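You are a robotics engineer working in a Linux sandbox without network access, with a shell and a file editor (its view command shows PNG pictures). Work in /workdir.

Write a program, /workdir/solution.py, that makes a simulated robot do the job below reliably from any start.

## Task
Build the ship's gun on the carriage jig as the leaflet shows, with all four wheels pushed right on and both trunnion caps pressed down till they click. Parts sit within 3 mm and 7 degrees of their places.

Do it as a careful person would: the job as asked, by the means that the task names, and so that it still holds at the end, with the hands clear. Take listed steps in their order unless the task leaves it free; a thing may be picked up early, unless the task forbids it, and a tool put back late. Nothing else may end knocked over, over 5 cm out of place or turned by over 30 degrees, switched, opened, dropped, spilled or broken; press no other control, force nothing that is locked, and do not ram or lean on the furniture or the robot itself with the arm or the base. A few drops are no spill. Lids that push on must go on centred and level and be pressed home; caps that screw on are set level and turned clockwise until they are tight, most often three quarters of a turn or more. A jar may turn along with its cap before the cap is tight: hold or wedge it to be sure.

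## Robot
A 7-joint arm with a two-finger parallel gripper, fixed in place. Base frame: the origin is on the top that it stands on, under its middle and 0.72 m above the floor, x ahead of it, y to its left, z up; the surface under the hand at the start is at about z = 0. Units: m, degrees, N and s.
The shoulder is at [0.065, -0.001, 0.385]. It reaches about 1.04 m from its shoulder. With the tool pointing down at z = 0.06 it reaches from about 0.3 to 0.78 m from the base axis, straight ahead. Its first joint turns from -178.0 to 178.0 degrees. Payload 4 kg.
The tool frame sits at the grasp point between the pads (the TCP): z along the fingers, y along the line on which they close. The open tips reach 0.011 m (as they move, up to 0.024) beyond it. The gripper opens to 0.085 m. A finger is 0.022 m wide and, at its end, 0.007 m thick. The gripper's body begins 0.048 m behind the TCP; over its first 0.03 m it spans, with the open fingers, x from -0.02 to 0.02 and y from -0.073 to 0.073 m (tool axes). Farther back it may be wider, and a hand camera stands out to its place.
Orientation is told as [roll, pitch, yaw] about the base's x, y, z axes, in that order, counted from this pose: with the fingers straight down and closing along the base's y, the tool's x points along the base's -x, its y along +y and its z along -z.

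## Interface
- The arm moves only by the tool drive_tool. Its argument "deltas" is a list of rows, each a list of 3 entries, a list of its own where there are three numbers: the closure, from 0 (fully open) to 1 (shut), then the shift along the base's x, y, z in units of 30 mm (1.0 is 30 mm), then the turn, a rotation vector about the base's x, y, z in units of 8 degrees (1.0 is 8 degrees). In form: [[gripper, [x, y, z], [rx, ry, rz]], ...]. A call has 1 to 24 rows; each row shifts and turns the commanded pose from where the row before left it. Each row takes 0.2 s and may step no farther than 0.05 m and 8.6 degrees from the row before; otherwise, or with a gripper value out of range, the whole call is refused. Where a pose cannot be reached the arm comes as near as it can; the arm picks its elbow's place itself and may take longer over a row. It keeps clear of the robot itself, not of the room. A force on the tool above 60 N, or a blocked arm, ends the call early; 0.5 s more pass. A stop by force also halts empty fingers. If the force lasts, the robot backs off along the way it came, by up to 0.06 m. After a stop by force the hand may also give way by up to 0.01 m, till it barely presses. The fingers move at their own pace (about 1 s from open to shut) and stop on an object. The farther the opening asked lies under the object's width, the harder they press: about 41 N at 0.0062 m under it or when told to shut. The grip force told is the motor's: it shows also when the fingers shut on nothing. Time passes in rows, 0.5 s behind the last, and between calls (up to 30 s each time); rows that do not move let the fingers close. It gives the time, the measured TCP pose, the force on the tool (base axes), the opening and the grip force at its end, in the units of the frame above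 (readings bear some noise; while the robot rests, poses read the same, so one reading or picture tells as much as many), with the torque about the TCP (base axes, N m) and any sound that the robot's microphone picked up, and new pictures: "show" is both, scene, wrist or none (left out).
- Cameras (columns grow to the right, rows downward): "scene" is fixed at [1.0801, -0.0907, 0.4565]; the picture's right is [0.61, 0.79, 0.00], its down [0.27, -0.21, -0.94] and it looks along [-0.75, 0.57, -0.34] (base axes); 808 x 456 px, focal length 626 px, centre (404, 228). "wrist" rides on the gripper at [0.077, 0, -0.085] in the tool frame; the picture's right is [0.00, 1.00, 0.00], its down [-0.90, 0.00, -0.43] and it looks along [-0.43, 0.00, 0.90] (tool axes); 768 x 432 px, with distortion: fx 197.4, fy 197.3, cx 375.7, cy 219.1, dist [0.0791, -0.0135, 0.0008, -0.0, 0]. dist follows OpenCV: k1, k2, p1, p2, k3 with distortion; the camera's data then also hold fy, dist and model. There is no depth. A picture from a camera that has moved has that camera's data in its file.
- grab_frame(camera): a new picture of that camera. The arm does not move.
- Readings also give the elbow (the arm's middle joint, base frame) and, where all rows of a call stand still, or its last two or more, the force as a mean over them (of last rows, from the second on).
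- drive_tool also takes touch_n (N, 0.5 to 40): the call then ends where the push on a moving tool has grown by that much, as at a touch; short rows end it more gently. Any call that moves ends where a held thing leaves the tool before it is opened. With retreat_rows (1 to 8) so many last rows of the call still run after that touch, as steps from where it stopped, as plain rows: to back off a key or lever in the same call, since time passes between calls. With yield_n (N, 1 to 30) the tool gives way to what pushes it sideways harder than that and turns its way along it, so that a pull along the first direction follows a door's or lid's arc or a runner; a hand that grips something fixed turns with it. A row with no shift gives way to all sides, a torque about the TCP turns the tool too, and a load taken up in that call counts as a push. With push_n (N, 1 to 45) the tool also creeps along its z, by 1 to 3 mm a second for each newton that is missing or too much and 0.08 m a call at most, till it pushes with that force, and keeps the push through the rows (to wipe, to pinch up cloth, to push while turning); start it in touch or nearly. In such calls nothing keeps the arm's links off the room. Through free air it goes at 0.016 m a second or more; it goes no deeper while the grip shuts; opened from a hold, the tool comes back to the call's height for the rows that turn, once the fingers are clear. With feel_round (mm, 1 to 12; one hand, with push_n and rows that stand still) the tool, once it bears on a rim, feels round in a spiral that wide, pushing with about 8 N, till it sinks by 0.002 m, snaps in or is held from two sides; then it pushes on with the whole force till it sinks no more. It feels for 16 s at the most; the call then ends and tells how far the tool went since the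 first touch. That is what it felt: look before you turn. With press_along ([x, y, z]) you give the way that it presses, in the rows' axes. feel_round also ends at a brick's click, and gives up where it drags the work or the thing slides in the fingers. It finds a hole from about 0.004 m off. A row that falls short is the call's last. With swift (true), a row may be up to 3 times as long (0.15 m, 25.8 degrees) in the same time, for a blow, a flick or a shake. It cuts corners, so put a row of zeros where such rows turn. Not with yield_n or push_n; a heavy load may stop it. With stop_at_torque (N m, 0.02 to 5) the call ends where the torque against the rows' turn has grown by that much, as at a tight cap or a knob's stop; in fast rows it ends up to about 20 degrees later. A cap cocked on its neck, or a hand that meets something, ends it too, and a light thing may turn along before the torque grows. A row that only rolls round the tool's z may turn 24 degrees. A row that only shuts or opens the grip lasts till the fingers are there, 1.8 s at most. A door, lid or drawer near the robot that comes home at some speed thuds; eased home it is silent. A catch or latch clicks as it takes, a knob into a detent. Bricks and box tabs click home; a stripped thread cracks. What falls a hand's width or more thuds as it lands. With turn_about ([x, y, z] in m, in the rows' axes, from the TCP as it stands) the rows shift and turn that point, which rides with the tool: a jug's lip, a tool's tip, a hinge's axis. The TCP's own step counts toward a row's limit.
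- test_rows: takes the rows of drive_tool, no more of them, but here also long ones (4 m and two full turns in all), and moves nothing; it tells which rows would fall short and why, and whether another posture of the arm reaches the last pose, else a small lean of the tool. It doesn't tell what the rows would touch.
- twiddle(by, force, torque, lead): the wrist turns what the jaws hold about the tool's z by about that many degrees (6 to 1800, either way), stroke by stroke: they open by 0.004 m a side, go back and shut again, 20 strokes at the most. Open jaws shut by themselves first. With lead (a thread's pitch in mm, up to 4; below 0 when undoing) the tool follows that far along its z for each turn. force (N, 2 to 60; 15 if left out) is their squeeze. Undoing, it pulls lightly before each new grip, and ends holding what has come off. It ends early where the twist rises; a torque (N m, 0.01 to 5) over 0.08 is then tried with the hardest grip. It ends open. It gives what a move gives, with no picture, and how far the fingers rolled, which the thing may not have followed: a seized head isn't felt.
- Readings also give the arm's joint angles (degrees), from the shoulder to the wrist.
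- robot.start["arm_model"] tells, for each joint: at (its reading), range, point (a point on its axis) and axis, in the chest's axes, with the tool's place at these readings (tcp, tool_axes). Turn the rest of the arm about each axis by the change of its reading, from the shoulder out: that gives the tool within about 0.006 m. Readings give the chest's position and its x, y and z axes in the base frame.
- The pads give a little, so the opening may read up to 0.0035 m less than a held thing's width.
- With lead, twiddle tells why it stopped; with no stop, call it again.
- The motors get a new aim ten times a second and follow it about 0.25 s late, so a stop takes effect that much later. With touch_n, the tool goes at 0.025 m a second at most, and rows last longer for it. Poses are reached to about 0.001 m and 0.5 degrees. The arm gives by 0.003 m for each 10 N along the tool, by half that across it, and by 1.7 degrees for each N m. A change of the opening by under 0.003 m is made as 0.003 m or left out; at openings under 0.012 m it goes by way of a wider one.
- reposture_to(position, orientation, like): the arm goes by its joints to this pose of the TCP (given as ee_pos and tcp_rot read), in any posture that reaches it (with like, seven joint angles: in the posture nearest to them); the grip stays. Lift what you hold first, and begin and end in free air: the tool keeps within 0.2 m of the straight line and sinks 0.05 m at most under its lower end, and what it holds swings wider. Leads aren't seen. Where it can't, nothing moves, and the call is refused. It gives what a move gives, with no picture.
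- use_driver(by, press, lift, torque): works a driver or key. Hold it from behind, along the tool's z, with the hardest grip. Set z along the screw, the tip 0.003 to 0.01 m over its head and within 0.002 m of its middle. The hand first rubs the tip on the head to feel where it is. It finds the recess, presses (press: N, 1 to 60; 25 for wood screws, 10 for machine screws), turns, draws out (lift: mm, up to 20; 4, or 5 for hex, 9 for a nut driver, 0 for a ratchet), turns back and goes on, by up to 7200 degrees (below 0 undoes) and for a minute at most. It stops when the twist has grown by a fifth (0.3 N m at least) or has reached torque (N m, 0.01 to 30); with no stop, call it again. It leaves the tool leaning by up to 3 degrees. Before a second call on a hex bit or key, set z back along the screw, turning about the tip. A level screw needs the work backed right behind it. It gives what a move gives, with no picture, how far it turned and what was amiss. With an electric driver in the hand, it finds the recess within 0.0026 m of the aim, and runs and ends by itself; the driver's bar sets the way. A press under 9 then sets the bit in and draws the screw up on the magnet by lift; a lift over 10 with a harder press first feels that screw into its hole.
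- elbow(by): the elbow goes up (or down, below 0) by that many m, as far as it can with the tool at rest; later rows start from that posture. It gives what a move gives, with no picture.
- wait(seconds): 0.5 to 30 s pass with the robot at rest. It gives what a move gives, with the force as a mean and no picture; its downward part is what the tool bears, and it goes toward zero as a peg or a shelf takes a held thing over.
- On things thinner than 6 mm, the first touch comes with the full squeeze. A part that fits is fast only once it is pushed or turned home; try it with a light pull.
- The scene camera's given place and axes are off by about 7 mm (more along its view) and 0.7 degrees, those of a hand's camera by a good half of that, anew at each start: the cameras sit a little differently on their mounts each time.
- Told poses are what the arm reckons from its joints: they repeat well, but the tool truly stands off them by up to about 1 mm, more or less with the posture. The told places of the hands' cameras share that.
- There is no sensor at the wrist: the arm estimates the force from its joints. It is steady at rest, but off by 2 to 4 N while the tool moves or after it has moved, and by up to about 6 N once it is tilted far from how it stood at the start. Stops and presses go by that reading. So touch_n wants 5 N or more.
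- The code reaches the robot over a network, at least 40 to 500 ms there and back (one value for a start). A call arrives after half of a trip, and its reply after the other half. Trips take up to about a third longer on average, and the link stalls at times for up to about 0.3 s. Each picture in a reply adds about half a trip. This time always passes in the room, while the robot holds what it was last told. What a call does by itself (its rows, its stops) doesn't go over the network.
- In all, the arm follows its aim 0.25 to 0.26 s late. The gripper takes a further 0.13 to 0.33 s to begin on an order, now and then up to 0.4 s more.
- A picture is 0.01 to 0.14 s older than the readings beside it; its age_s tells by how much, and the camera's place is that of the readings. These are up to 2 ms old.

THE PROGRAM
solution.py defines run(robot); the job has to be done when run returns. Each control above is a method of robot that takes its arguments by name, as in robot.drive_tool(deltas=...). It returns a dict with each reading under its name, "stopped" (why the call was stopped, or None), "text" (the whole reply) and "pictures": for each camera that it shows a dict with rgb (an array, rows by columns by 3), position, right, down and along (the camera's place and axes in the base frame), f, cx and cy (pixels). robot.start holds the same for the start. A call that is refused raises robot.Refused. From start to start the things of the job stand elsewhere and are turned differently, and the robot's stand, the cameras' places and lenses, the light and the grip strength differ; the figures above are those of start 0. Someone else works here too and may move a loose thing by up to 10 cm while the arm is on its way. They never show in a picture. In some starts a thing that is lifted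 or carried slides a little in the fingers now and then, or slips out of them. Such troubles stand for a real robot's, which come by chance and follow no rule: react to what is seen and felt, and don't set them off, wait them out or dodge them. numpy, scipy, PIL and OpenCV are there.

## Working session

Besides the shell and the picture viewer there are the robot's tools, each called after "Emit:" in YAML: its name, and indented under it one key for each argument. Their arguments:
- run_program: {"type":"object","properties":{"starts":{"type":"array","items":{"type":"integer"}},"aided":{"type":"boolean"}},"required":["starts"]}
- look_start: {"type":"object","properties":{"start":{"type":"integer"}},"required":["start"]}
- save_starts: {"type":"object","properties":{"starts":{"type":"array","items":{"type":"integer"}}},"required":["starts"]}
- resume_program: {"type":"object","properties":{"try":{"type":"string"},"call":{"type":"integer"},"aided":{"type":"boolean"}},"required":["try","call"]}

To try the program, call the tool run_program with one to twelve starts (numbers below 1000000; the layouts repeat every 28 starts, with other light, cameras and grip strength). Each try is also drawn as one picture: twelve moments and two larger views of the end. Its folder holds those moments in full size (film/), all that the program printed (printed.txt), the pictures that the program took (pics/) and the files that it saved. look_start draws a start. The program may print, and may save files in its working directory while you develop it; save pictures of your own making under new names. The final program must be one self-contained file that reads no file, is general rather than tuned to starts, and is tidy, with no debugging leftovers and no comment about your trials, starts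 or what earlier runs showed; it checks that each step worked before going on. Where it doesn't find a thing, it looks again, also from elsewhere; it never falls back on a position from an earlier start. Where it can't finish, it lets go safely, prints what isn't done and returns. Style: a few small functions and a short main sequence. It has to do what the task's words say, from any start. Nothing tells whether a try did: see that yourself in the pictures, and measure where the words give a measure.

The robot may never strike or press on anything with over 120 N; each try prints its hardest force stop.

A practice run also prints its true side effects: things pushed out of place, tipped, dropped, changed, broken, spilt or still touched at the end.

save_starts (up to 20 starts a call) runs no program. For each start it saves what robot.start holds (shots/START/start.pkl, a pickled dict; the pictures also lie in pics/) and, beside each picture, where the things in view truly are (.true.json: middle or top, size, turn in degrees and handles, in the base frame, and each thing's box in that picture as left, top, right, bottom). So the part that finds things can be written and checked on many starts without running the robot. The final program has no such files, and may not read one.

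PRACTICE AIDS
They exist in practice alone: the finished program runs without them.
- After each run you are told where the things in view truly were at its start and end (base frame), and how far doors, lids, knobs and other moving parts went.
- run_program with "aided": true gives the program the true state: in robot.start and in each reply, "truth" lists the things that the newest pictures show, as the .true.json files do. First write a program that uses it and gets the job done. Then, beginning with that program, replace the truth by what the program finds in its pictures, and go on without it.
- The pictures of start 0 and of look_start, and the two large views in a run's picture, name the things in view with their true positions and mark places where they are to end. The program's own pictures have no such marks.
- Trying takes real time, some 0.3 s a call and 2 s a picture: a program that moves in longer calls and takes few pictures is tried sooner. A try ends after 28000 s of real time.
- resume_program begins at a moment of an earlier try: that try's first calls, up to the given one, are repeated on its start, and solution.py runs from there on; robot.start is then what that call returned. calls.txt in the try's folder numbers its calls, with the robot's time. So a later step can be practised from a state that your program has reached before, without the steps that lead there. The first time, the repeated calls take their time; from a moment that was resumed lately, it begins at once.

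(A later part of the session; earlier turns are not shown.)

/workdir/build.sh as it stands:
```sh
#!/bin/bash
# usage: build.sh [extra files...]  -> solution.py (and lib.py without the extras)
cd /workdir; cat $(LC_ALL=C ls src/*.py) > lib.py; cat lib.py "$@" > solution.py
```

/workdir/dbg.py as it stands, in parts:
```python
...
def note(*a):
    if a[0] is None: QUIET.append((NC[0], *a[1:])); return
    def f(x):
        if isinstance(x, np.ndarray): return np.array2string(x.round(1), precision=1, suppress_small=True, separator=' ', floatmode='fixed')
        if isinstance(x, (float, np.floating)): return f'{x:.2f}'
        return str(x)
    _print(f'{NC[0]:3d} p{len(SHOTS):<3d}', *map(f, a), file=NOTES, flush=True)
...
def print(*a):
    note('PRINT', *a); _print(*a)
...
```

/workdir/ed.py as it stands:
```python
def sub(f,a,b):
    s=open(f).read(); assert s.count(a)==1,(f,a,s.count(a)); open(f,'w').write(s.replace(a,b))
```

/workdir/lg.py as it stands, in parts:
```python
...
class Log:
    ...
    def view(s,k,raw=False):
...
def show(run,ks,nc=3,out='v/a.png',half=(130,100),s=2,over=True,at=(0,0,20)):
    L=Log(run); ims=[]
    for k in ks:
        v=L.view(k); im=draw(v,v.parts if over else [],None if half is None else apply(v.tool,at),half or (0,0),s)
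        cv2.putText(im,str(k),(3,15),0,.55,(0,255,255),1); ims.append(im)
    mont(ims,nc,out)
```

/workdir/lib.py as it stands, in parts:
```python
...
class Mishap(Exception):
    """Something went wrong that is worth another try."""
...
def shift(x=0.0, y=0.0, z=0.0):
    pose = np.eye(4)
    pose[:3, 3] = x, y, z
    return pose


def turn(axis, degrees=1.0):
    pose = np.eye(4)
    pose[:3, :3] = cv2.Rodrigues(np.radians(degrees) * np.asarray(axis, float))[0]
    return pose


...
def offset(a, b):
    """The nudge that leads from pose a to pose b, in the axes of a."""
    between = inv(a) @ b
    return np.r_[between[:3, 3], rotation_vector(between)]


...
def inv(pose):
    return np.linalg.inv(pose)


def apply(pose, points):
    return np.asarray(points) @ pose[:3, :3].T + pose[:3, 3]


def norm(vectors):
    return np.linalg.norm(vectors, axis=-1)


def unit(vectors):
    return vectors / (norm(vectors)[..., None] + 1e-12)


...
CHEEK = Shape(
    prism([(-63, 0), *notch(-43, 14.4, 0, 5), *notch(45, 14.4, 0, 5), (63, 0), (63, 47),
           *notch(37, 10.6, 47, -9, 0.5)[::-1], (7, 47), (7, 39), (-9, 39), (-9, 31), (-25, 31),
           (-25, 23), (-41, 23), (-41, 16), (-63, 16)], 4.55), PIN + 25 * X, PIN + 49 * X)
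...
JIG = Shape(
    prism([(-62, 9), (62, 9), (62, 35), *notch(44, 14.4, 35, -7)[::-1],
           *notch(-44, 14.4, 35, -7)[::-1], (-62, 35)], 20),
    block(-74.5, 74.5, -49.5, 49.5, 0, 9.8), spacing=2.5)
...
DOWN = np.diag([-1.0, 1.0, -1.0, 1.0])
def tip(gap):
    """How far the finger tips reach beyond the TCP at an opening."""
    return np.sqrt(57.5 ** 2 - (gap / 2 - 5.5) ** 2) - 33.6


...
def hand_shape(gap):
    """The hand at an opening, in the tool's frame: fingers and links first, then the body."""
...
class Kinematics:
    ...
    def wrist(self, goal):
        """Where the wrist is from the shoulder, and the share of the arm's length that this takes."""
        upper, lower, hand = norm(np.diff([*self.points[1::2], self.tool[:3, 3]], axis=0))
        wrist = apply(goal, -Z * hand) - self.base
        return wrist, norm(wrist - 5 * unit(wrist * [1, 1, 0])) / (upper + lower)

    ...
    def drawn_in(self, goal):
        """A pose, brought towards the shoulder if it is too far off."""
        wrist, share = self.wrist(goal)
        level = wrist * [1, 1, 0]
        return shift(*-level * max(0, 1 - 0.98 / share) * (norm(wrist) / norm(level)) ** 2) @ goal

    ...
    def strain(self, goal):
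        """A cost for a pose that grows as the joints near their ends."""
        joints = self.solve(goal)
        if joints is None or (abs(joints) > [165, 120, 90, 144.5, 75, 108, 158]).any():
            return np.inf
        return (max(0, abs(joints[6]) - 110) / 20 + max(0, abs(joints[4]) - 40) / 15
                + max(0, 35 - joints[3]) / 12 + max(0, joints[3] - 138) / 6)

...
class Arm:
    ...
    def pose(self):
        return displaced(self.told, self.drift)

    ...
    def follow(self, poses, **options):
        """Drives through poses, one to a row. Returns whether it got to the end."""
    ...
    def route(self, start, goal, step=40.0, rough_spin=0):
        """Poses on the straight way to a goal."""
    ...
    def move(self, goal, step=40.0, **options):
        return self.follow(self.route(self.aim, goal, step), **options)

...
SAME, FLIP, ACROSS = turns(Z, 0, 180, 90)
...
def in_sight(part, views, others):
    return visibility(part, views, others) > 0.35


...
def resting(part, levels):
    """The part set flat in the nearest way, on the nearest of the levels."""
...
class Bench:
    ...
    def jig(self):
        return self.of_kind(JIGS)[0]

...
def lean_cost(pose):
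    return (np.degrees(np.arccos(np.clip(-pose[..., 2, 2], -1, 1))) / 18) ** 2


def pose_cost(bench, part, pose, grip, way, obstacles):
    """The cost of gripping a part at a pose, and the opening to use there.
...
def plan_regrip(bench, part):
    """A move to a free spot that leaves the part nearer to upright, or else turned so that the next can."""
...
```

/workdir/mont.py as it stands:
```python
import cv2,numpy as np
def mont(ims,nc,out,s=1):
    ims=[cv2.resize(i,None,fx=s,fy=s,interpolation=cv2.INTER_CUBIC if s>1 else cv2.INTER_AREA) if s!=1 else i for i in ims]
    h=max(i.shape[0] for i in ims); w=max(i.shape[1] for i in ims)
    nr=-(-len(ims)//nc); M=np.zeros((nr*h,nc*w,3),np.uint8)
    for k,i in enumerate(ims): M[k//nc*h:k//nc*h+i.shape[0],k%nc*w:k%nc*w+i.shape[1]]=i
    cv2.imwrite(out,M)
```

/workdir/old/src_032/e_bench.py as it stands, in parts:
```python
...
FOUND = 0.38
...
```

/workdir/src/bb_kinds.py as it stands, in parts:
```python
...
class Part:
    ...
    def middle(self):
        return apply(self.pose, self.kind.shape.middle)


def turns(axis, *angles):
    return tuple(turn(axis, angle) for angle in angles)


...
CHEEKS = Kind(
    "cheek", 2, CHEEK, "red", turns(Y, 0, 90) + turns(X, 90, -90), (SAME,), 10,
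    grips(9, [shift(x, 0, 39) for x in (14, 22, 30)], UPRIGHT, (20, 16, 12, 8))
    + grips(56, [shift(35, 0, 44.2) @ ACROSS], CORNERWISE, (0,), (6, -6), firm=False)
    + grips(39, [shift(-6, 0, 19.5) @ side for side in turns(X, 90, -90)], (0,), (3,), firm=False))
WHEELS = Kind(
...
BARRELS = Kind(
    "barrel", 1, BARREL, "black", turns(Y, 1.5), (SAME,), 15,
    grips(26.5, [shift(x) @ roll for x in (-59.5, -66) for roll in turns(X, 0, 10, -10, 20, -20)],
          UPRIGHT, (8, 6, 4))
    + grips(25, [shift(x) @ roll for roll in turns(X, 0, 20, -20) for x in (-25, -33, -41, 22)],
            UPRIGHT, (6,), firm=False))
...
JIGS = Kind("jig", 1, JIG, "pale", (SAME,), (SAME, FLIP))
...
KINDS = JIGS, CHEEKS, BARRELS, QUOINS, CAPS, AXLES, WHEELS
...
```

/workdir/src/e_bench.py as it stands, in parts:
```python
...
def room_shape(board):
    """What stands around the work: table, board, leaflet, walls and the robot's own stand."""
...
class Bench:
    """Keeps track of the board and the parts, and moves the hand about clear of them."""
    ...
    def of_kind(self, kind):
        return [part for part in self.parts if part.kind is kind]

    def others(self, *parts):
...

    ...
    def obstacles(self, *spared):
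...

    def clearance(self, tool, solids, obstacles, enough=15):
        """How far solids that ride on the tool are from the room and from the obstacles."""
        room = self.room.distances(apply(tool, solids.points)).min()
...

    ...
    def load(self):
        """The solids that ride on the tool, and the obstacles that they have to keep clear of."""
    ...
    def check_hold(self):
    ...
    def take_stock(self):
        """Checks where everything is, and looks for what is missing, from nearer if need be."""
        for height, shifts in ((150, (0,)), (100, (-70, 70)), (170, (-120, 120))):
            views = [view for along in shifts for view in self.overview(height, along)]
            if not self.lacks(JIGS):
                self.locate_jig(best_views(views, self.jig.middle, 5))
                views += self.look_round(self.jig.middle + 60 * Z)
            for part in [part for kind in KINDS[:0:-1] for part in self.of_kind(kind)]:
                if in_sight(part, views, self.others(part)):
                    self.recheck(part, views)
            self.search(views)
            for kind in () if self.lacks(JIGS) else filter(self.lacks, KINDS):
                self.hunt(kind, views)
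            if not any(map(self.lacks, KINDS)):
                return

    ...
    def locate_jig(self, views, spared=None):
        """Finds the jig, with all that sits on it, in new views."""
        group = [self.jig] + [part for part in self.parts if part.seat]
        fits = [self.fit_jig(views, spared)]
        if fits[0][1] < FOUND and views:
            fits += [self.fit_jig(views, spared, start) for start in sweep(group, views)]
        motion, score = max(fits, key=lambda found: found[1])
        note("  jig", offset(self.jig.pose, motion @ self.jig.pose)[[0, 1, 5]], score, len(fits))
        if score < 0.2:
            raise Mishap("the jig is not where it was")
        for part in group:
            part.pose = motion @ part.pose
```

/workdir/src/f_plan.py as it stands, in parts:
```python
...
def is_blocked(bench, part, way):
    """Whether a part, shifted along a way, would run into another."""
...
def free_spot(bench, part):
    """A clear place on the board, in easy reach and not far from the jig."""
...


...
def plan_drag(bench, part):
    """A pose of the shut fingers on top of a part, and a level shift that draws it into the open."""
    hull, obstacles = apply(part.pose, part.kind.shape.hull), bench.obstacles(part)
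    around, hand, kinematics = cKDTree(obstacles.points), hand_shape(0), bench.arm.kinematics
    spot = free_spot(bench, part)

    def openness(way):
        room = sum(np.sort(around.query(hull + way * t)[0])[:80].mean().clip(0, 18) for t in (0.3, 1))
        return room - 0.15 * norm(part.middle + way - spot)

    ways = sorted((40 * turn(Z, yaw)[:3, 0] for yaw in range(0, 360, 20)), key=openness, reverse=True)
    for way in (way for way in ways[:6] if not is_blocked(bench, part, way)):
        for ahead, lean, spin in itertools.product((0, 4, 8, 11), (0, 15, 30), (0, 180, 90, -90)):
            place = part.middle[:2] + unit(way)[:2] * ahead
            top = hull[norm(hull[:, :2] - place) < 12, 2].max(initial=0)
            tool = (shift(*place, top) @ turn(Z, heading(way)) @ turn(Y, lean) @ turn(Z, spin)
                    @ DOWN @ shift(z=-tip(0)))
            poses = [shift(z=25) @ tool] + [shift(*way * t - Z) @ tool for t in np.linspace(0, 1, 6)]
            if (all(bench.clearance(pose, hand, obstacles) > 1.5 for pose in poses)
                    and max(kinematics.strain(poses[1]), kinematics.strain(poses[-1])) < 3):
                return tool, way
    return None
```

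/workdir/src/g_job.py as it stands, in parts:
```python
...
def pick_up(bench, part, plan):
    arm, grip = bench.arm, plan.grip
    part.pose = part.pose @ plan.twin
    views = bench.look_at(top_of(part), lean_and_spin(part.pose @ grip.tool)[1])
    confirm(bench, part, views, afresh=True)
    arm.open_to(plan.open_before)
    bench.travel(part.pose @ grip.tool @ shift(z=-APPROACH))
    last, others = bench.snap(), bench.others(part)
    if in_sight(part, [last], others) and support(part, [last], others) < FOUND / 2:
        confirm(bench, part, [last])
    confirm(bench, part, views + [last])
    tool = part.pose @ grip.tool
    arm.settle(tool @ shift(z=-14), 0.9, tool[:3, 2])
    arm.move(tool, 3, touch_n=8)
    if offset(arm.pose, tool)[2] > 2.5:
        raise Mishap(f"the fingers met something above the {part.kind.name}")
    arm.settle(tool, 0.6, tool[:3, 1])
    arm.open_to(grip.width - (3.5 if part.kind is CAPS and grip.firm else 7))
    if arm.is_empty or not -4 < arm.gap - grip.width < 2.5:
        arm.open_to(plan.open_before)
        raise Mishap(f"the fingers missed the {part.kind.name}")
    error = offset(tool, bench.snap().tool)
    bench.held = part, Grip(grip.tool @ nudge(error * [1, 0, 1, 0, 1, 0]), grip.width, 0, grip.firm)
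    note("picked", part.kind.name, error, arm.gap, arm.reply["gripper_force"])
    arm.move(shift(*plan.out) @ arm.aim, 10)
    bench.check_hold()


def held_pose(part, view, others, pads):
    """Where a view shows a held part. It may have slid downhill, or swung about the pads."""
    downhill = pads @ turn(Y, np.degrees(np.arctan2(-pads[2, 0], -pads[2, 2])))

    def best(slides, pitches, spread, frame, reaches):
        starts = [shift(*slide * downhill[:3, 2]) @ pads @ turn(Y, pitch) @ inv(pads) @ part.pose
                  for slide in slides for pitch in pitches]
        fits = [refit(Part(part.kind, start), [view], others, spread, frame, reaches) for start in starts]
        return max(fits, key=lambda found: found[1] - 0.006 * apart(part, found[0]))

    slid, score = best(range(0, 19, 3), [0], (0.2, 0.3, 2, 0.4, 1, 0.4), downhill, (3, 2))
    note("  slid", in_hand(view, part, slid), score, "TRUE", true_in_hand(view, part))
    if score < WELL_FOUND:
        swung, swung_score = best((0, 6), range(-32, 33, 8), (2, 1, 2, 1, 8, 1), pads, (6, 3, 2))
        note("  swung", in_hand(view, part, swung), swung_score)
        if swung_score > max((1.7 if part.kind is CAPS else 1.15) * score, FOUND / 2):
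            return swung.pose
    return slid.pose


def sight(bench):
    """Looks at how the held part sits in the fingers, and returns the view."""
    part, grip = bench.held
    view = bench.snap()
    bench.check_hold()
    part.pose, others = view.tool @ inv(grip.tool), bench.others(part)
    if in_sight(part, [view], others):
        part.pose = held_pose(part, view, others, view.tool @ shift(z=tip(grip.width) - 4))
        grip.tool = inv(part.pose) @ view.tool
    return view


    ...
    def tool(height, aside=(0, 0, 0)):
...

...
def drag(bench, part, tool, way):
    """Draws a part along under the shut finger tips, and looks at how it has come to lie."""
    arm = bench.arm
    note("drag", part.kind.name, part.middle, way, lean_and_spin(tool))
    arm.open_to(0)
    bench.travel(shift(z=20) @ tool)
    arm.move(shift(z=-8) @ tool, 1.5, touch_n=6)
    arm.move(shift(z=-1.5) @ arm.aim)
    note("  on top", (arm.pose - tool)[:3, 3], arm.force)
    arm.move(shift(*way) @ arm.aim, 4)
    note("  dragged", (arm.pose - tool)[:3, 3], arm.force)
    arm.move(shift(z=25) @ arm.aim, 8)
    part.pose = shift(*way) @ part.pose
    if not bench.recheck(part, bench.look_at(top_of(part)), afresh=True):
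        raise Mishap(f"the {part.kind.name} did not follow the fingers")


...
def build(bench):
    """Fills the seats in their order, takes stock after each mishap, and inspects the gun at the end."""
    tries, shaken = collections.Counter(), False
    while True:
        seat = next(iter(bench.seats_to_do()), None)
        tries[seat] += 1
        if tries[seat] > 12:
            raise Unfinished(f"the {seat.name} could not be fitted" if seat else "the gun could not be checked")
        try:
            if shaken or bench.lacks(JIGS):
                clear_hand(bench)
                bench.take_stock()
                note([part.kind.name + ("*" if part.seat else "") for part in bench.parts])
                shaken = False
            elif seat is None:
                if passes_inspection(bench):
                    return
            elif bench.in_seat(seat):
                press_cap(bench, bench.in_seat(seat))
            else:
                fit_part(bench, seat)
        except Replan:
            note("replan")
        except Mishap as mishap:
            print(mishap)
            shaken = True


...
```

```bash
cd /workdir; export OMP_NUM_THREADS=1 OPENBLAS_NUM_THREADS=1; python3 - <<'E'
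from ed import sub
sub('src/bb_kinds.py','for side in turns(X, 90, -90)], (0,), (3,), firm=False))','for side in turns(X, 90, -90)], (0,), (3, 0), firm=False))')
sub('src/e_bench.py','''        motion, score = max(fits, key=lambda found: found[1])
''','''        motion, score = max(fits, key=lambda found: found[1] * (1.3 if found is fits[0] else 1))
''')
sub('src/e_bench.py','''        if score < 0.2:
            raise Mishap("the jig''','''        if score < (0.1 if motion is fits[0][0] else 0.2):
            raise Mishap("the jig''')
sub('src/e_bench.py','''            for part in [part for kind in KINDS[:0:-1] for part in self.of_kind(kind)]:
                if in_sight(part, views, self.others(part)):''','''            for part in sorted(self.parts, key=lambda part: -part.middle[2]):
                if part.kind is not JIGS and in_sight(part, views, self.others(part)):''')
sub('src/g_job.py','''    arm.move(shift(*plan.out) @ arm.aim, 10)
    bench.check_hold()
''','''    arm.move(shift(*plan.out) @ arm.aim, 10)
    bench.check_hold()
    if part.kind is BARRELS:
        arm.move(arm.kinematics.drawn_in(shift(z=50) @ arm.aim), 10)
        sight(bench)
        if norm(offset(grip.tool, bench.held[1].tool)[3:]) > 18:
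            raise Mishap("the barrel sags in the fingers")
''')
sub('src/g_job.py','''    """Where a view shows a held part. It may have slid downhill, or swung about the pads."""''','''    """Where a view shows a held part, and how well. It may have slid downhill, or swung about the pads."""''')
sub('src/g_job.py','''range(-32, 33, 8), (2, 1, 2, 1, 8, 1)''','''range(-40, 41, 8), (2, 1, 2, 1, 8, 1)''')
sub('src/g_job.py','''            return swung.pose
    return slid.pose
''','''            return swung.pose, swung_score
    return slid.pose, score
''')
sub('src/g_job.py','''        part.pose = held_pose(part, view, others, view.tool @ shift(z=tip(grip.width) - 4))
        grip.tool = inv(part.pose) @ view.tool
''','''        part.pose, score = held_pose(part, view, others, view.tool @ shift(z=tip(grip.width) - 4))
        grip.tool = inv(part.pose) @ view.tool
        if score < FOUND / 2:
            raise Mishap(f"the {part.kind.name} hangs askew in the fingers")
''')
sub('src/g_job.py','''    arm.move(shift(z=-1.5) @ arm.aim)
    note("  on top", (arm.pose - tool)[:3, 3], arm.force)
    arm.move(shift(*way) @ arm.aim, 4)
    note("  dragged", (arm.pose - tool)[:3, 3], arm.force)
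    arm.move(shift(z=25) @ arm.aim, 8)
''','''    note("  on top", (arm.pose - tool)[:3, 3], arm.force)
    arm.follow([arm.aim] * 4 + arm.route(arm.aim, shift(*way) @ arm.aim, 2), push_n=7)
    note("  dragged", (arm.pose - tool)[:3, 3], arm.force, arm.reply["text"][-300:])
    arm.aim = arm.pose
    arm.move(shift(z=25) @ arm.aim, 8)
''')
E
./build.sh dbg.py; grep -n "" runs/034_start25/calls.txt | sed -n '343,352p' | cut -c1-160; python3 - <<'E'
from lg import *
import types,time
L=Log('034_start25'); d=pickle.load(open('shots/25/start.pkl','rb')); b=Bench(types.SimpleNamespace(start=d)); b.board=L.board; b.room=room_shape(L.board)
v=L.view(125); b.parts=L.view(124).parts
p=[p for p in b.of_kind(CHEEKS) if p.seat is None][0]; print(p.middle,p.pose[2])
t=time.time(); pl=plan_regrip(b,p); print(pl and (pl.cost,pl.grip.width),time.time()-t)
for g in CHEEKS.grips:
    if g.width==39: print(pose_cost(b,p,p.pose,g,20*Z,b.obstacles(p)),lean_cost(p.pose@g.tool), b.clearance(p.pose@g.tool,hand_shape(45),b.obstacles(p)))
L=Log('034_start13'); v=L.view(127); part=v.parts[v.held[0]]; b.board=L.board; b.parts=v.parts
lib.in_hand=lambda *a:0; lib.true_in_hand=lambda *a:0
P,s=held_pose(part,v,b.others(part),v.tool@shift(z=tip(26.5)-4)); print(offset(part.pose,P).round(1),s)
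E
```

```text
343:343 638.1 s drive_tool
344:344 638.3 s grab_frame
345:345 641.0 s drive_tool
346:346 641.1 s grab_frame
347:347 644.6 s drive_tool
348:348 645.9 s drive_tool
349:349 650.0 s drive_tool
350:350 650.8 s drive_tool
351:351 653.5 s drive_tool
352:352 654.9 s drive_tool
[389.15014456 137.32290233  17.32883441] [ 0.07255782 -0.97345233 -0.21708507 23.08158864]
None 1.6560776233673096
(inf, 0) 0.5403655775541604 -0.00063610077
(inf, 0) 0.5403655775541604 -0.00063610077
(inf, 0) 0.5403655775541604 1.6250229
(inf, 0) 0.5403655775541604 1.6250229
(inf, 0) 85.83845308217913 -145.46733
(inf, 0) 85.83845308217913 -144.74176
(inf, 0) 85.83845308217913 -145.29695
(inf, 0) 85.83845308217913 -144.71648
[-0.   0.  -0.5  0.   0.2  0.1] 0.1290461219925745
```

Emit:
resume_program:
  try: "034_start25"
  call: 346
  aided: true

```text
start 25: the program ran to its end; ended at 1247 s after 295 calls; force stops 0; side effects: none; picture: runs/035_start25/film.png
truly, at the start (base frame, m): axletree middle [0.579, 0.062, 0.019], turned 112.0 degrees; carriage cheek middle [0.257, 0.003, 0.036], turned 45.0 degrees; axletree middle [0.314, -0.095, 0.019], turned 131.0 degrees; carriage cheek middle [0.296, -0.036, 0.036], turned 45.0 degrees; carriage wheel middle [0.615, 0.149, 0.024], turned 45.0 degrees; carriage wheel middle [0.659, 0.192, 0.024], turned 45.0 degrees; carriage wheel middle [0.68, 0.094, 0.024], turned -69.0 degrees; carriage wheel middle [0.745, 0.132, 0.024], turned 59.0 degrees; quoin middle [0.577, -0.043, 0.021], turned -143.0 degrees; gun barrel middle [0.552, 0.251, 0.022], turned 162.0 degrees; trunnion cap middle [0.711, 0.244, 0.021], turned 45.0 degrees; trunnion cap middle [0.749, 0.205, 0.021], turned 45.0 degrees
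truly, at the end (base frame, m): axletree middle [0.494, 0.134, 0.044], turned 45.0 degrees; carriage cheek middle [0.449, 0.116, 0.071], turned 45.0 degrees; axletree middle [0.432, 0.071, 0.044], turned 45.0 degrees; carriage cheek middle [0.452, -0.112, 0.014], turned 0.0 degrees; carriage wheel middle [0.615, 0.149, 0.025], turned 45.0 degrees; carriage wheel middle [0.659, 0.193, 0.025], turned 45.0 degrees; carriage wheel middle [0.679, 0.094, 0.025], turned -69.0 degrees; carriage wheel middle [0.744, 0.132, 0.025], turned 59.0 degrees; quoin middle [0.577, -0.043, 0.021], turned -143.0 degrees; gun barrel middle [0.552, 0.251, 0.022], turned 162.0 degrees; trunnion cap middle [0.711, 0.244, 0.021], turned 45.0 degrees; trunnion cap middle [0.749, 0.205, 0.021], turned 45.0 degrees; gun carriage board middle [0.488, 0.078, 0.014], turned 45.0 degrees; carriage jig middle [0.463, 0.103, 0.027], turned 45.0 degrees; capstan leaflet middle [0.284, -0.029, -0.187], turned 45.0 degrees
the cheek did not follow the fingers
the cheek did not follow the fingers
the cheek did not follow the fingers
the cheek did not follow the fingers
the cheek did not follow the fingers
Stopped: the right cheek could not be fitted. Not fitted: right cheek, front right wheel, rear right wheel, front left wheel, rear left wheel, quoin, barrel, left trunnion cap, right trunnion cap
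real 1123 cpu 145 calls 295 pics 112
```

```bash
cd /workdir; grep -v "seated 0.00" runs/035_start25/x_notes.txt | grep -E "^ *[0-9]+ p" | cut -c1-170 | grep -v "check\|  jig" | head -70; grep -A8 dragged runs/035_start25/x_notes.txt | head -12
```

```text
 28 p11  ['jig', 'cheek*', 'cheek', 'barrel', 'quoin', 'trunnion cap', 'trunnion cap', 'axletree*', 'axletree*', 'wheel', 'wheel', 'wheel', 'wheel']
 32 p13  drag cheek [389.3 137.4  17.6] [-37.6  13.7   0.0] (array([ 0., -0.,  0.]), np.float64(160.0))
 35 p13    on top [0.8 0.1 0.2] [-0.8 -1.3  1.6]
 36 p13    dragged [-33.8  12.8 -15.7] [ 4.2 -2.8  7.0]  0.22]
 41 p15    rival 62.88 0.01 0.06
 41 p15    lost cheek 0.06
 41 p15  PRINT the cheek did not follow the fingers
 75 p29  ['jig', 'cheek*', 'barrel', 'quoin', 'trunnion cap', 'trunnion cap', 'axletree*', 'axletree*', 'wheel', 'wheel', 'wheel', 'wheel', 'cheek']
 79 p31  drag cheek [388.8 137.6  17.4] [-37.6  13.7   0.0] (array([ 0., -0.,  0.]), np.float64(160.0))
 82 p31    on top [-0.2 -0.8  0.2] [-0.2 -0.5  0.2]
 83 p31    dragged [-36.2  12.4 -15.4] [ 3.4 -3.8  7.3] 0.09]
 88 p33    rival 150.87 0.02 0.12
 88 p33    lost cheek 0.12
 88 p33  PRINT the cheek did not follow the fingers
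122 p47  ['jig', 'cheek*', 'barrel', 'quoin', 'trunnion cap', 'trunnion cap', 'axletree*', 'axletree*', 'wheel', 'wheel', 'wheel', 'wheel', 'cheek']
126 p49  drag cheek [386.2 140.4  16.8] [-37.6  13.7   0.0] (array([ 0., -0.,  0.]), np.float64(160.0))
129 p49    on top [-3.6 -0.2 -0.5] [-0.3 -1.6  0.2]
130 p49    dragged [-39.4  13.1 -14.3] [ 3.8 -2.8  4.6]  0.31]
135 p51    rival 45.18 0.01 0.10
135 p51    lost cheek 0.10
135 p51  PRINT the cheek did not follow the fingers
167 p65  ['jig', 'cheek*', 'barrel', 'quoin', 'trunnion cap', 'trunnion cap', 'axletree*', 'axletree*', 'wheel', 'wheel', 'wheel', 'wheel', 'cheek']
171 p67  drag cheek [384.5 141.5  16.3] [-37.6  13.7   0.0] (array([ 0., -0.,  0.]), np.float64(160.0))
174 p67    on top [-1.3  0.9 -0.1] [-0.3 -0.4  1.2]
175 p67    dragged [-37.5  14.6 -13.4] [ 1.7 -2.6  7.4] .08]
180 p69    rival 46.37 0.01 0.10
180 p69    lost cheek 0.10
180 p69  PRINT the cheek did not follow the fingers
213 p83  ['jig', 'cheek*', 'barrel', 'quoin', 'trunnion cap', 'trunnion cap', 'axletree*', 'axletree*', 'wheel', 'wheel', 'wheel', 'wheel', 'cheek']
217 p85  drag cheek [383.3 142.2  16.2] [-37.6  13.7   0.0] (array([ 0., -0.,  0.]), np.float64(160.0))
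220 p85    on top [ 0.5  2.2 -0.0] [ 0.4 -1.4  0.5]
221 p85    dragged [-34.0  15.4 -13.3] [ 4.3 -4.5  6.0] , 0.3]
226 p87    rival 47.56 0.01 0.09
226 p87    lost cheek 0.09
226 p87  PRINT the cheek did not follow the fingers
258 p101 ['jig', 'cheek*', 'barrel', 'quoin', 'trunnion cap', 'trunnion cap', 'axletree*', 'axletree*', 'wheel', 'wheel', 'wheel', 'wheel', 'cheek']
262 p103 drag cheek [382.2 143.3  13.5] [-37.6  13.7   0.0] (array([ 0., -0.,  0.]), np.float64(160.0))
265 p103   on top [-2.3  1.9  0.5] [-0.3 -1.1 -0.3]
266 p103   dragged [-39.0  15.8   0.2] [ 3.7 -3.9  7.6] 0.1]
271 p105 regrip cheek 3.02 [  6.0 -19.2 -19.5  -0.0 127.3 127.3] 45 53
283 p109 picked cheek [-0.3 -0.4  0.2 -0.3 -0.3  0.1] 38.70 32.00
286 p110   slid [-0.0  0.0  0.0  0.1  0.2  0.1] 0.81 TRUE [-0.1  0.3 -0.1 -0.2]
293 p112 PRINT Stopped: the right cheek could not be fitted. Not fitted: right cheek, front right wheel, rear right wheel, front left wheel, rear left wheel, quoin, barre
295 p112 PRINT real 1123 cpu 145 calls 295 pics 112
 36 p13    dragged [-33.8  12.8 -15.7] [ 4.2 -2.8  7.0]  0.22]
finger_gap: 0.0
gripper_force: 31.4
joint angles: [29.0, 49.7, 3.2, 128.8, -61.2, 2.6, 13.9]
elbow: [0.343, 0.1509, 0.6571]
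joints allow a turn about the tool's z of: [210.0, -310.0]
chest position: [-0.0, -0.0001, 0.3849]
chest axes: [[1.0, 0.0, 0.0001], [0.0, 1.0, 0.0], [-0.0001, 0.0, 1.0]]
 41 p15    rival 62.88 0.01 0.06
--
 83 p31    dragged [-36.2  12.4 -15.4] [ 3.4 -3.8  7.3] 0.09]
finger_gap: 0.0
```

```bash
cd /workdir; export OMP_NUM_THREADS=1 OPENBLAS_NUM_THREADS=1; python3 - <<'E'
from ed import sub
sub('src/f_plan.py','''    """A pose of the shut fingers on top of a part, and a level shift that draws it into the open."""''','''    """A pose of the shut fingers on top of a part, and a level shift that draws it into the open.

    It does not lead down the part's slope, as the fingers would slide off.
    """''')
sub('src/f_plan.py','''    spot = free_spot(bench, part)

    def openness''','''    spot, normal = free_spot(bench, part), (part.pose @ inv(resting(part, [0]).pose))[:3, 2]

    def openness''')
sub('src/f_plan.py','''    ways = sorted((40 * turn(Z, yaw)[:3, 0] for yaw in range(0, 360, 20)), key=openness, reverse=True)
    for way in (way for way in ways[:6] if not is_blocked(bench, part, way)):
''','''    ways = sorted((40 * turn(Z, yaw)[:3, 0] for yaw in range(0, 360, 20)), key=openness, reverse=True)
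    ways = [way for way in ways if normal @ unit(way) < 0.06]
    for way in (way for way in ways[:6] if not is_blocked(bench, part, way)):
''')
sub('src/g_job.py','tries[seat] > 12','tries[seat] > 24')
sub('src/g_job.py',', arm.force, arm.reply["text"][-300:])',', arm.force)')
E
./build.sh dbg.py; python3 - <<'E'
from lg import *
import types,time
L=Log('034_start25'); d=pickle.load(open('shots/25/start.pkl','rb')); b=Bench(types.SimpleNamespace(start=d)); b.board=L.board; b.room=room_shape(L.board)
b.parts=L.view(124).parts
p=[p for p in b.of_kind(CHEEKS) if p.seat is None][0]
print(plan_drag(b,p))
E
```

```text
(array([[  0.76604444,   0.64278761,   0.        , 389.15014456],
       [  0.64278761,  -0.76604444,   0.        , 137.32290233],
       [  0.        ,   0.        ,  -1.        ,  48.41685579],
       [  0.        ,   0.        ,   0.        ,   1.        ]]), array([-30.64177772, -25.71150439,   0.        ]))
```

Emit:
resume_program:
  try: "034_start25"
  call: 346
  aided: true

```text
start 25: the program ran to its end; ended at 1462 s after 451 calls; force stops 0; side effects: none; picture: runs/036_start25/film.png
truly, at the start (base frame, m): axletree middle [0.579, 0.062, 0.019], turned 112.0 degrees; carriage cheek middle [0.257, 0.003, 0.036], turned 45.0 degrees; axletree middle [0.314, -0.095, 0.019], turned 131.0 degrees; carriage cheek middle [0.296, -0.036, 0.036], turned 45.0 degrees; carriage wheel middle [0.615, 0.149, 0.024], turned 45.0 degrees; carriage wheel middle [0.659, 0.192, 0.024], turned 45.0 degrees; carriage wheel middle [0.68, 0.094, 0.024], turned -69.0 degrees; carriage wheel middle [0.745, 0.132, 0.024], turned 59.0 degrees; quoin middle [0.577, -0.043, 0.021], turned -143.0 degrees; gun barrel middle [0.552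, 0.251, 0.022], turned 162.0 degrees; trunnion cap middle [0.711, 0.244, 0.021], turned 45.0 degrees; trunnion cap middle [0.749, 0.205, 0.021], turned 45.0 degrees
truly, at the end (base frame, m): axletree middle [0.494, 0.134, 0.044], turned 45.0 degrees; carriage cheek middle [0.449, 0.116, 0.071], turned 45.0 degrees; axletree middle [0.432, 0.071, 0.044], turned 45.0 degrees; carriage cheek middle [0.362, 0.112, 0.017], turned 27.0 degrees; carriage wheel middle [0.615, 0.149, 0.025], turned 45.0 degrees; carriage wheel middle [0.659, 0.192, 0.025], turned 45.0 degrees; carriage wheel middle [0.68, 0.094, 0.025], turned -69.0 degrees; carriage wheel middle [0.745, 0.132, 0.025], turned 59.0 degrees; quoin middle [0.577, -0.043, 0.021], turned -143.0 degrees; gun barrel middle [0.552, 0.251, 0.022], turned 162.0 degrees; trunnion cap middle [0.711, 0.244, 0.021], turned 45.0 degrees; trunnion cap middle [0.749, 0.205, 0.021], turned 45.0 degrees; carriage jig middle [0.463, 0.103, 0.027], turned 45.0 degrees; gun carriage board middle [0.488, 0.078, 0.014], turned 45.0 degrees; gun carriage leaflet middle [0.297, 0.33, 0.133], turned 53.0 degrees; capstan leaflet middle [0.284, -0.029, -0.187], turned 45.0 degrees
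there is no way to take the cheek
there is no way to take the cheek
there is no way to take the cheek
there is no way to take the cheek
there is no way to take the cheek
there is no way to take the cheek
there is no way to take the cheek
there is no way to take the cheek
there is no way to take the cheek
there is no way to take the cheek
there is no way to take the cheek
there is no way to take the cheek
Stopped: the right cheek could not be fitted. Not fitted: right cheek, front right wheel, rear right wheel, front left wheel, rear left wheel, quoin, barrel, left trunnion cap, right trunnion cap
real 921 cpu 162 calls 451 pics 193
```

```bash
cd /workdir; export OMP_NUM_THREADS=1 OPENBLAS_NUM_THREADS=1; grep -v "seated 0.00" runs/036_start25/x_notes.txt | grep -E "^ *[0-9]+ p" | cut -c1-170 | grep -v "check\|  jig" | head -12; python3 - <<'E'
from lg import *
import types,time
L=Log('036_start25'); d=pickle.load(open('shots/25/start.pkl','rb')); b=Bench(types.SimpleNamespace(start=d)); b.board=L.board; b.room=room_shape(L.board)
b.parts=L.view(18).parts
p=[p for p in b.of_kind(CHEEKS) if p.seat is None][0]; print(p.middle,p.pose[2],free_spot(b,p))
K=b.arm.kinematics
for g in CHEEKS.grips:
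    T=p.pose@g.tool
    if g.width>30 and lean_cost(T)<11: print(g.width,pose_cost(b,p,p.pose,g,20*Z,b.obstacles(p)),lean_cost(T).round(1), b.clearance(T,hand_shape(g.width+6),b.obstacles(p)),K.wrist(T)[1].round(3),K.strain(T))
normal=(p.pose @ inv(resting(p, [0]).pose))[:3, 2]
for yaw in range(0,360,20):
    w=40*turn(Z,yaw)[:3,0]; T=shift(*p.middle+w+4*Z)@turn(Z,yaw)@DOWN@shift(z=-tip(0)); print(yaw,(normal@unit(w)).round(2),is_blocked(b,p,w),K.wrist(T)[1].round(3),K.strain(T),K.strain(T@FLIP))
show('036_start25',[13,14],nc=2,half=None,s=1)
E
```

```text
 28 p11  ['jig', 'cheek*', 'cheek', 'barrel', 'quoin', 'trunnion cap', 'trunnion cap', 'axletree*', 'axletree*', 'wheel', 'wheel', 'wheel', 'wheel']
 32 p13  drag cheek [389.2 137.3  17.5] [-30.6 -25.7   0.0] (array([ 0., -0.,  0.]), np.float64(-140.0))
 35 p13    on top [-0.9  1.5 -2.1] [-0.9 -1.7  1.3]
 36 p13    dragged [-30.4 -24.3  -2.5] [-0.4  0.2  6.4]
 45 p17  PRINT there is no way to take the cheek
 77 p31  ['jig', 'cheek*', 'cheek', 'barrel', 'quoin', 'trunnion cap', 'trunnion cap', 'axletree*', 'axletree*', 'wheel', 'wheel', 'wheel', 'wheel']
 81 p33  PRINT there is no way to take the cheek
114 p47  ['jig', 'cheek*', 'cheek', 'barrel', 'quoin', 'trunnion cap', 'trunnion cap', 'axletree*', 'axletree*', 'wheel', 'wheel', 'wheel', 'wheel']
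118 p49  PRINT there is no way to take the cheek
151 p63  ['jig', 'cheek*', 'cheek', 'barrel', 'quoin', 'trunnion cap', 'trunnion cap', 'axletree*', 'axletree*', 'wheel', 'wheel', 'wheel', 'wheel']
155 p65  PRINT there is no way to take the cheek
187 p79  ['jig', 'cheek*', 'cheek', 'barrel', 'quoin', 'trunnion cap', 'trunnion cap', 'axletree*', 'axletree*', 'wheel', 'wheel', 'wheel', 'wheel']
[361.42815757 113.11425308  17.37229995] [ 0.06609179 -0.97562766 -0.20924278 22.91723373] [ 452.50820139 -112.0511244     9.        ]
56 (inf, 0) 10.1 -91.0518 0.625 inf
56 (inf, 0) 10.1 -91.0518 0.625 0.9304188337270943
56 (inf, 0) 10.1 -84.17025 0.637 inf
56 (inf, 0) 10.1 -84.17025 0.637 0.8809185008201363
56 (inf, 0) 6.9 -72.91962 0.574 inf
56 (inf, 0) 6.9 -93.566246 0.574 1.2319292841080862
56 (inf, 0) 6.9 -72.984985 0.585 inf
56 (inf, 0) 6.9 -87.96667 0.585 1.162441439703097
39 (inf, 0) 0.5 0.32842445 0.397 inf
39 (inf, 0) 0.5 0.32842445 0.397 inf
39 (inf, 53) 0.5 3.2553072 0.396 inf
39 (inf, 53) 0.5 3.2553072 0.396 inf
0 -0.15 True 0.484 inf 0.0
20 -0.09 True 0.487 inf 0.0
40 -0.02 False 0.485 inf 0.0
60 0.06 False 0.476 1.7236130100634868 0.0
80 0.13 False 0.463 0.8046158111262166 0.0
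100 0.18 False 0.446 0.0 0.0
120 0.21 False 0.428 0.0 0.0
140 0.22 False 0.409 0.0 0.15346545823137206
160 0.2 False 0.394 0.0 1.2267574013402567
180 0.15 False 0.383 0.0 2.340587060925742
200 0.09 False 0.379 0.0 inf
220 0.02 False 0.383 0.0 2.383906094584779
240 -0.06 True 0.393 0.0 1.2687422539030266
260 -0.13 True 0.408 0.0 0.19203817969694584
280 -0.18 True 0.427 0.0 0.0
300 -0.21 True 0.445 0.0 0.0
320 -0.22 True 0.462 0.7735978728342928 0.0
340 -0.2 True 0.476 1.6932871569887056 0.0
```

View /workdir/v/a.png

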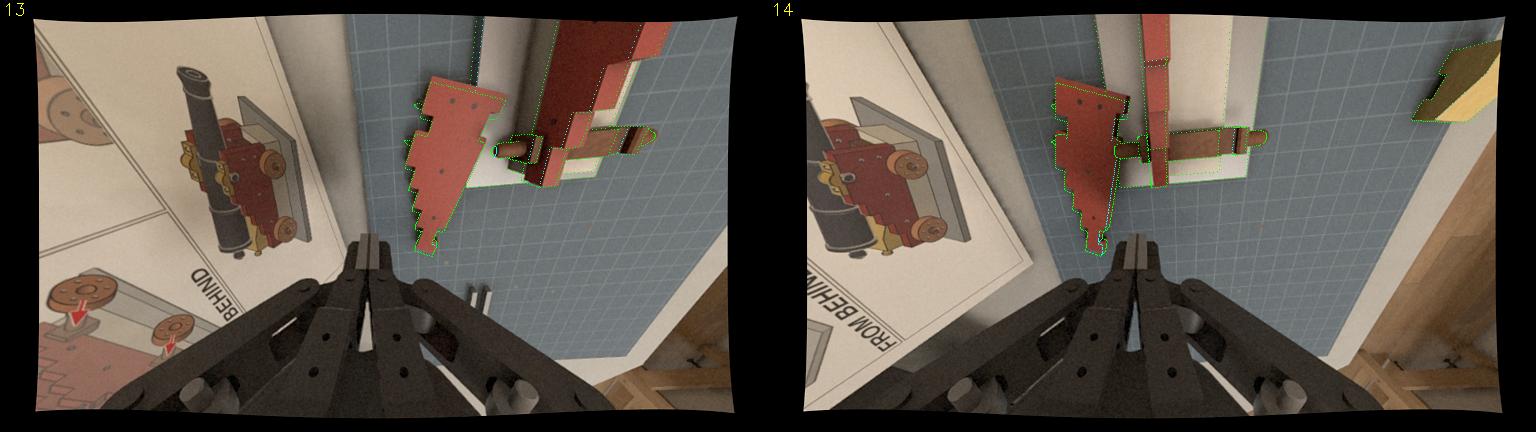

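```bash
cd /workdir; export OMP_NUM_THREADS=1 OPENBLAS_NUM_THREADS=1; python3 - <<'E'
from ed import sub
sub('src/f_plan.py','''    ways = [way for way in ways if normal @ unit(way) < 0.06]
    for way in (way for way in ways[:6] if not is_blocked(bench, part, way)):
''','''    for way in (way for way in ways if normal @ unit(way) < 0.06 and not is_blocked(bench, part, way)):
''')
E
./build.sh dbg.py; python3 - <<'E'
from lg import *
import types,time
L=Log('036_start25'); d=pickle.load(open('shots/25/start.pkl','rb')); b=Bench(types.SimpleNamespace(start=d)); b.board=L.board; b.room=room_shape(L.board)
b.parts=L.view(18).parts
p=[p for p in b.of_kind(CHEEKS) if p.seat is None][0]
for i in range(6):
    pl=plan_regrip(b,p)
    if pl: print('regrip',pl.grip.width); break
    t,w=plan_drag(b,p); print(p.middle.round(),w.round()); p.pose=shift(*w)@p.pose
    if not cKDTree(apply(b.jig.pose,JIG.hull)).query(apply(p.pose,CHEEK.hull))[0].min()<2: p.pose=resting(p,[9]).pose; print('flat')
E
```

```text
[361. 113.  17.] [-31. -26.   0.]
[331.  87.  17.] [ -7. -39.   0.]
[324.  48.  17.] [  7. -39.   0.]
flat
regrip 39
```

```bash
cd /workdir; rm -rf old/src_037; cp -r src old/src_037
./build.sh dbg.py
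```

```text
(no output)
```

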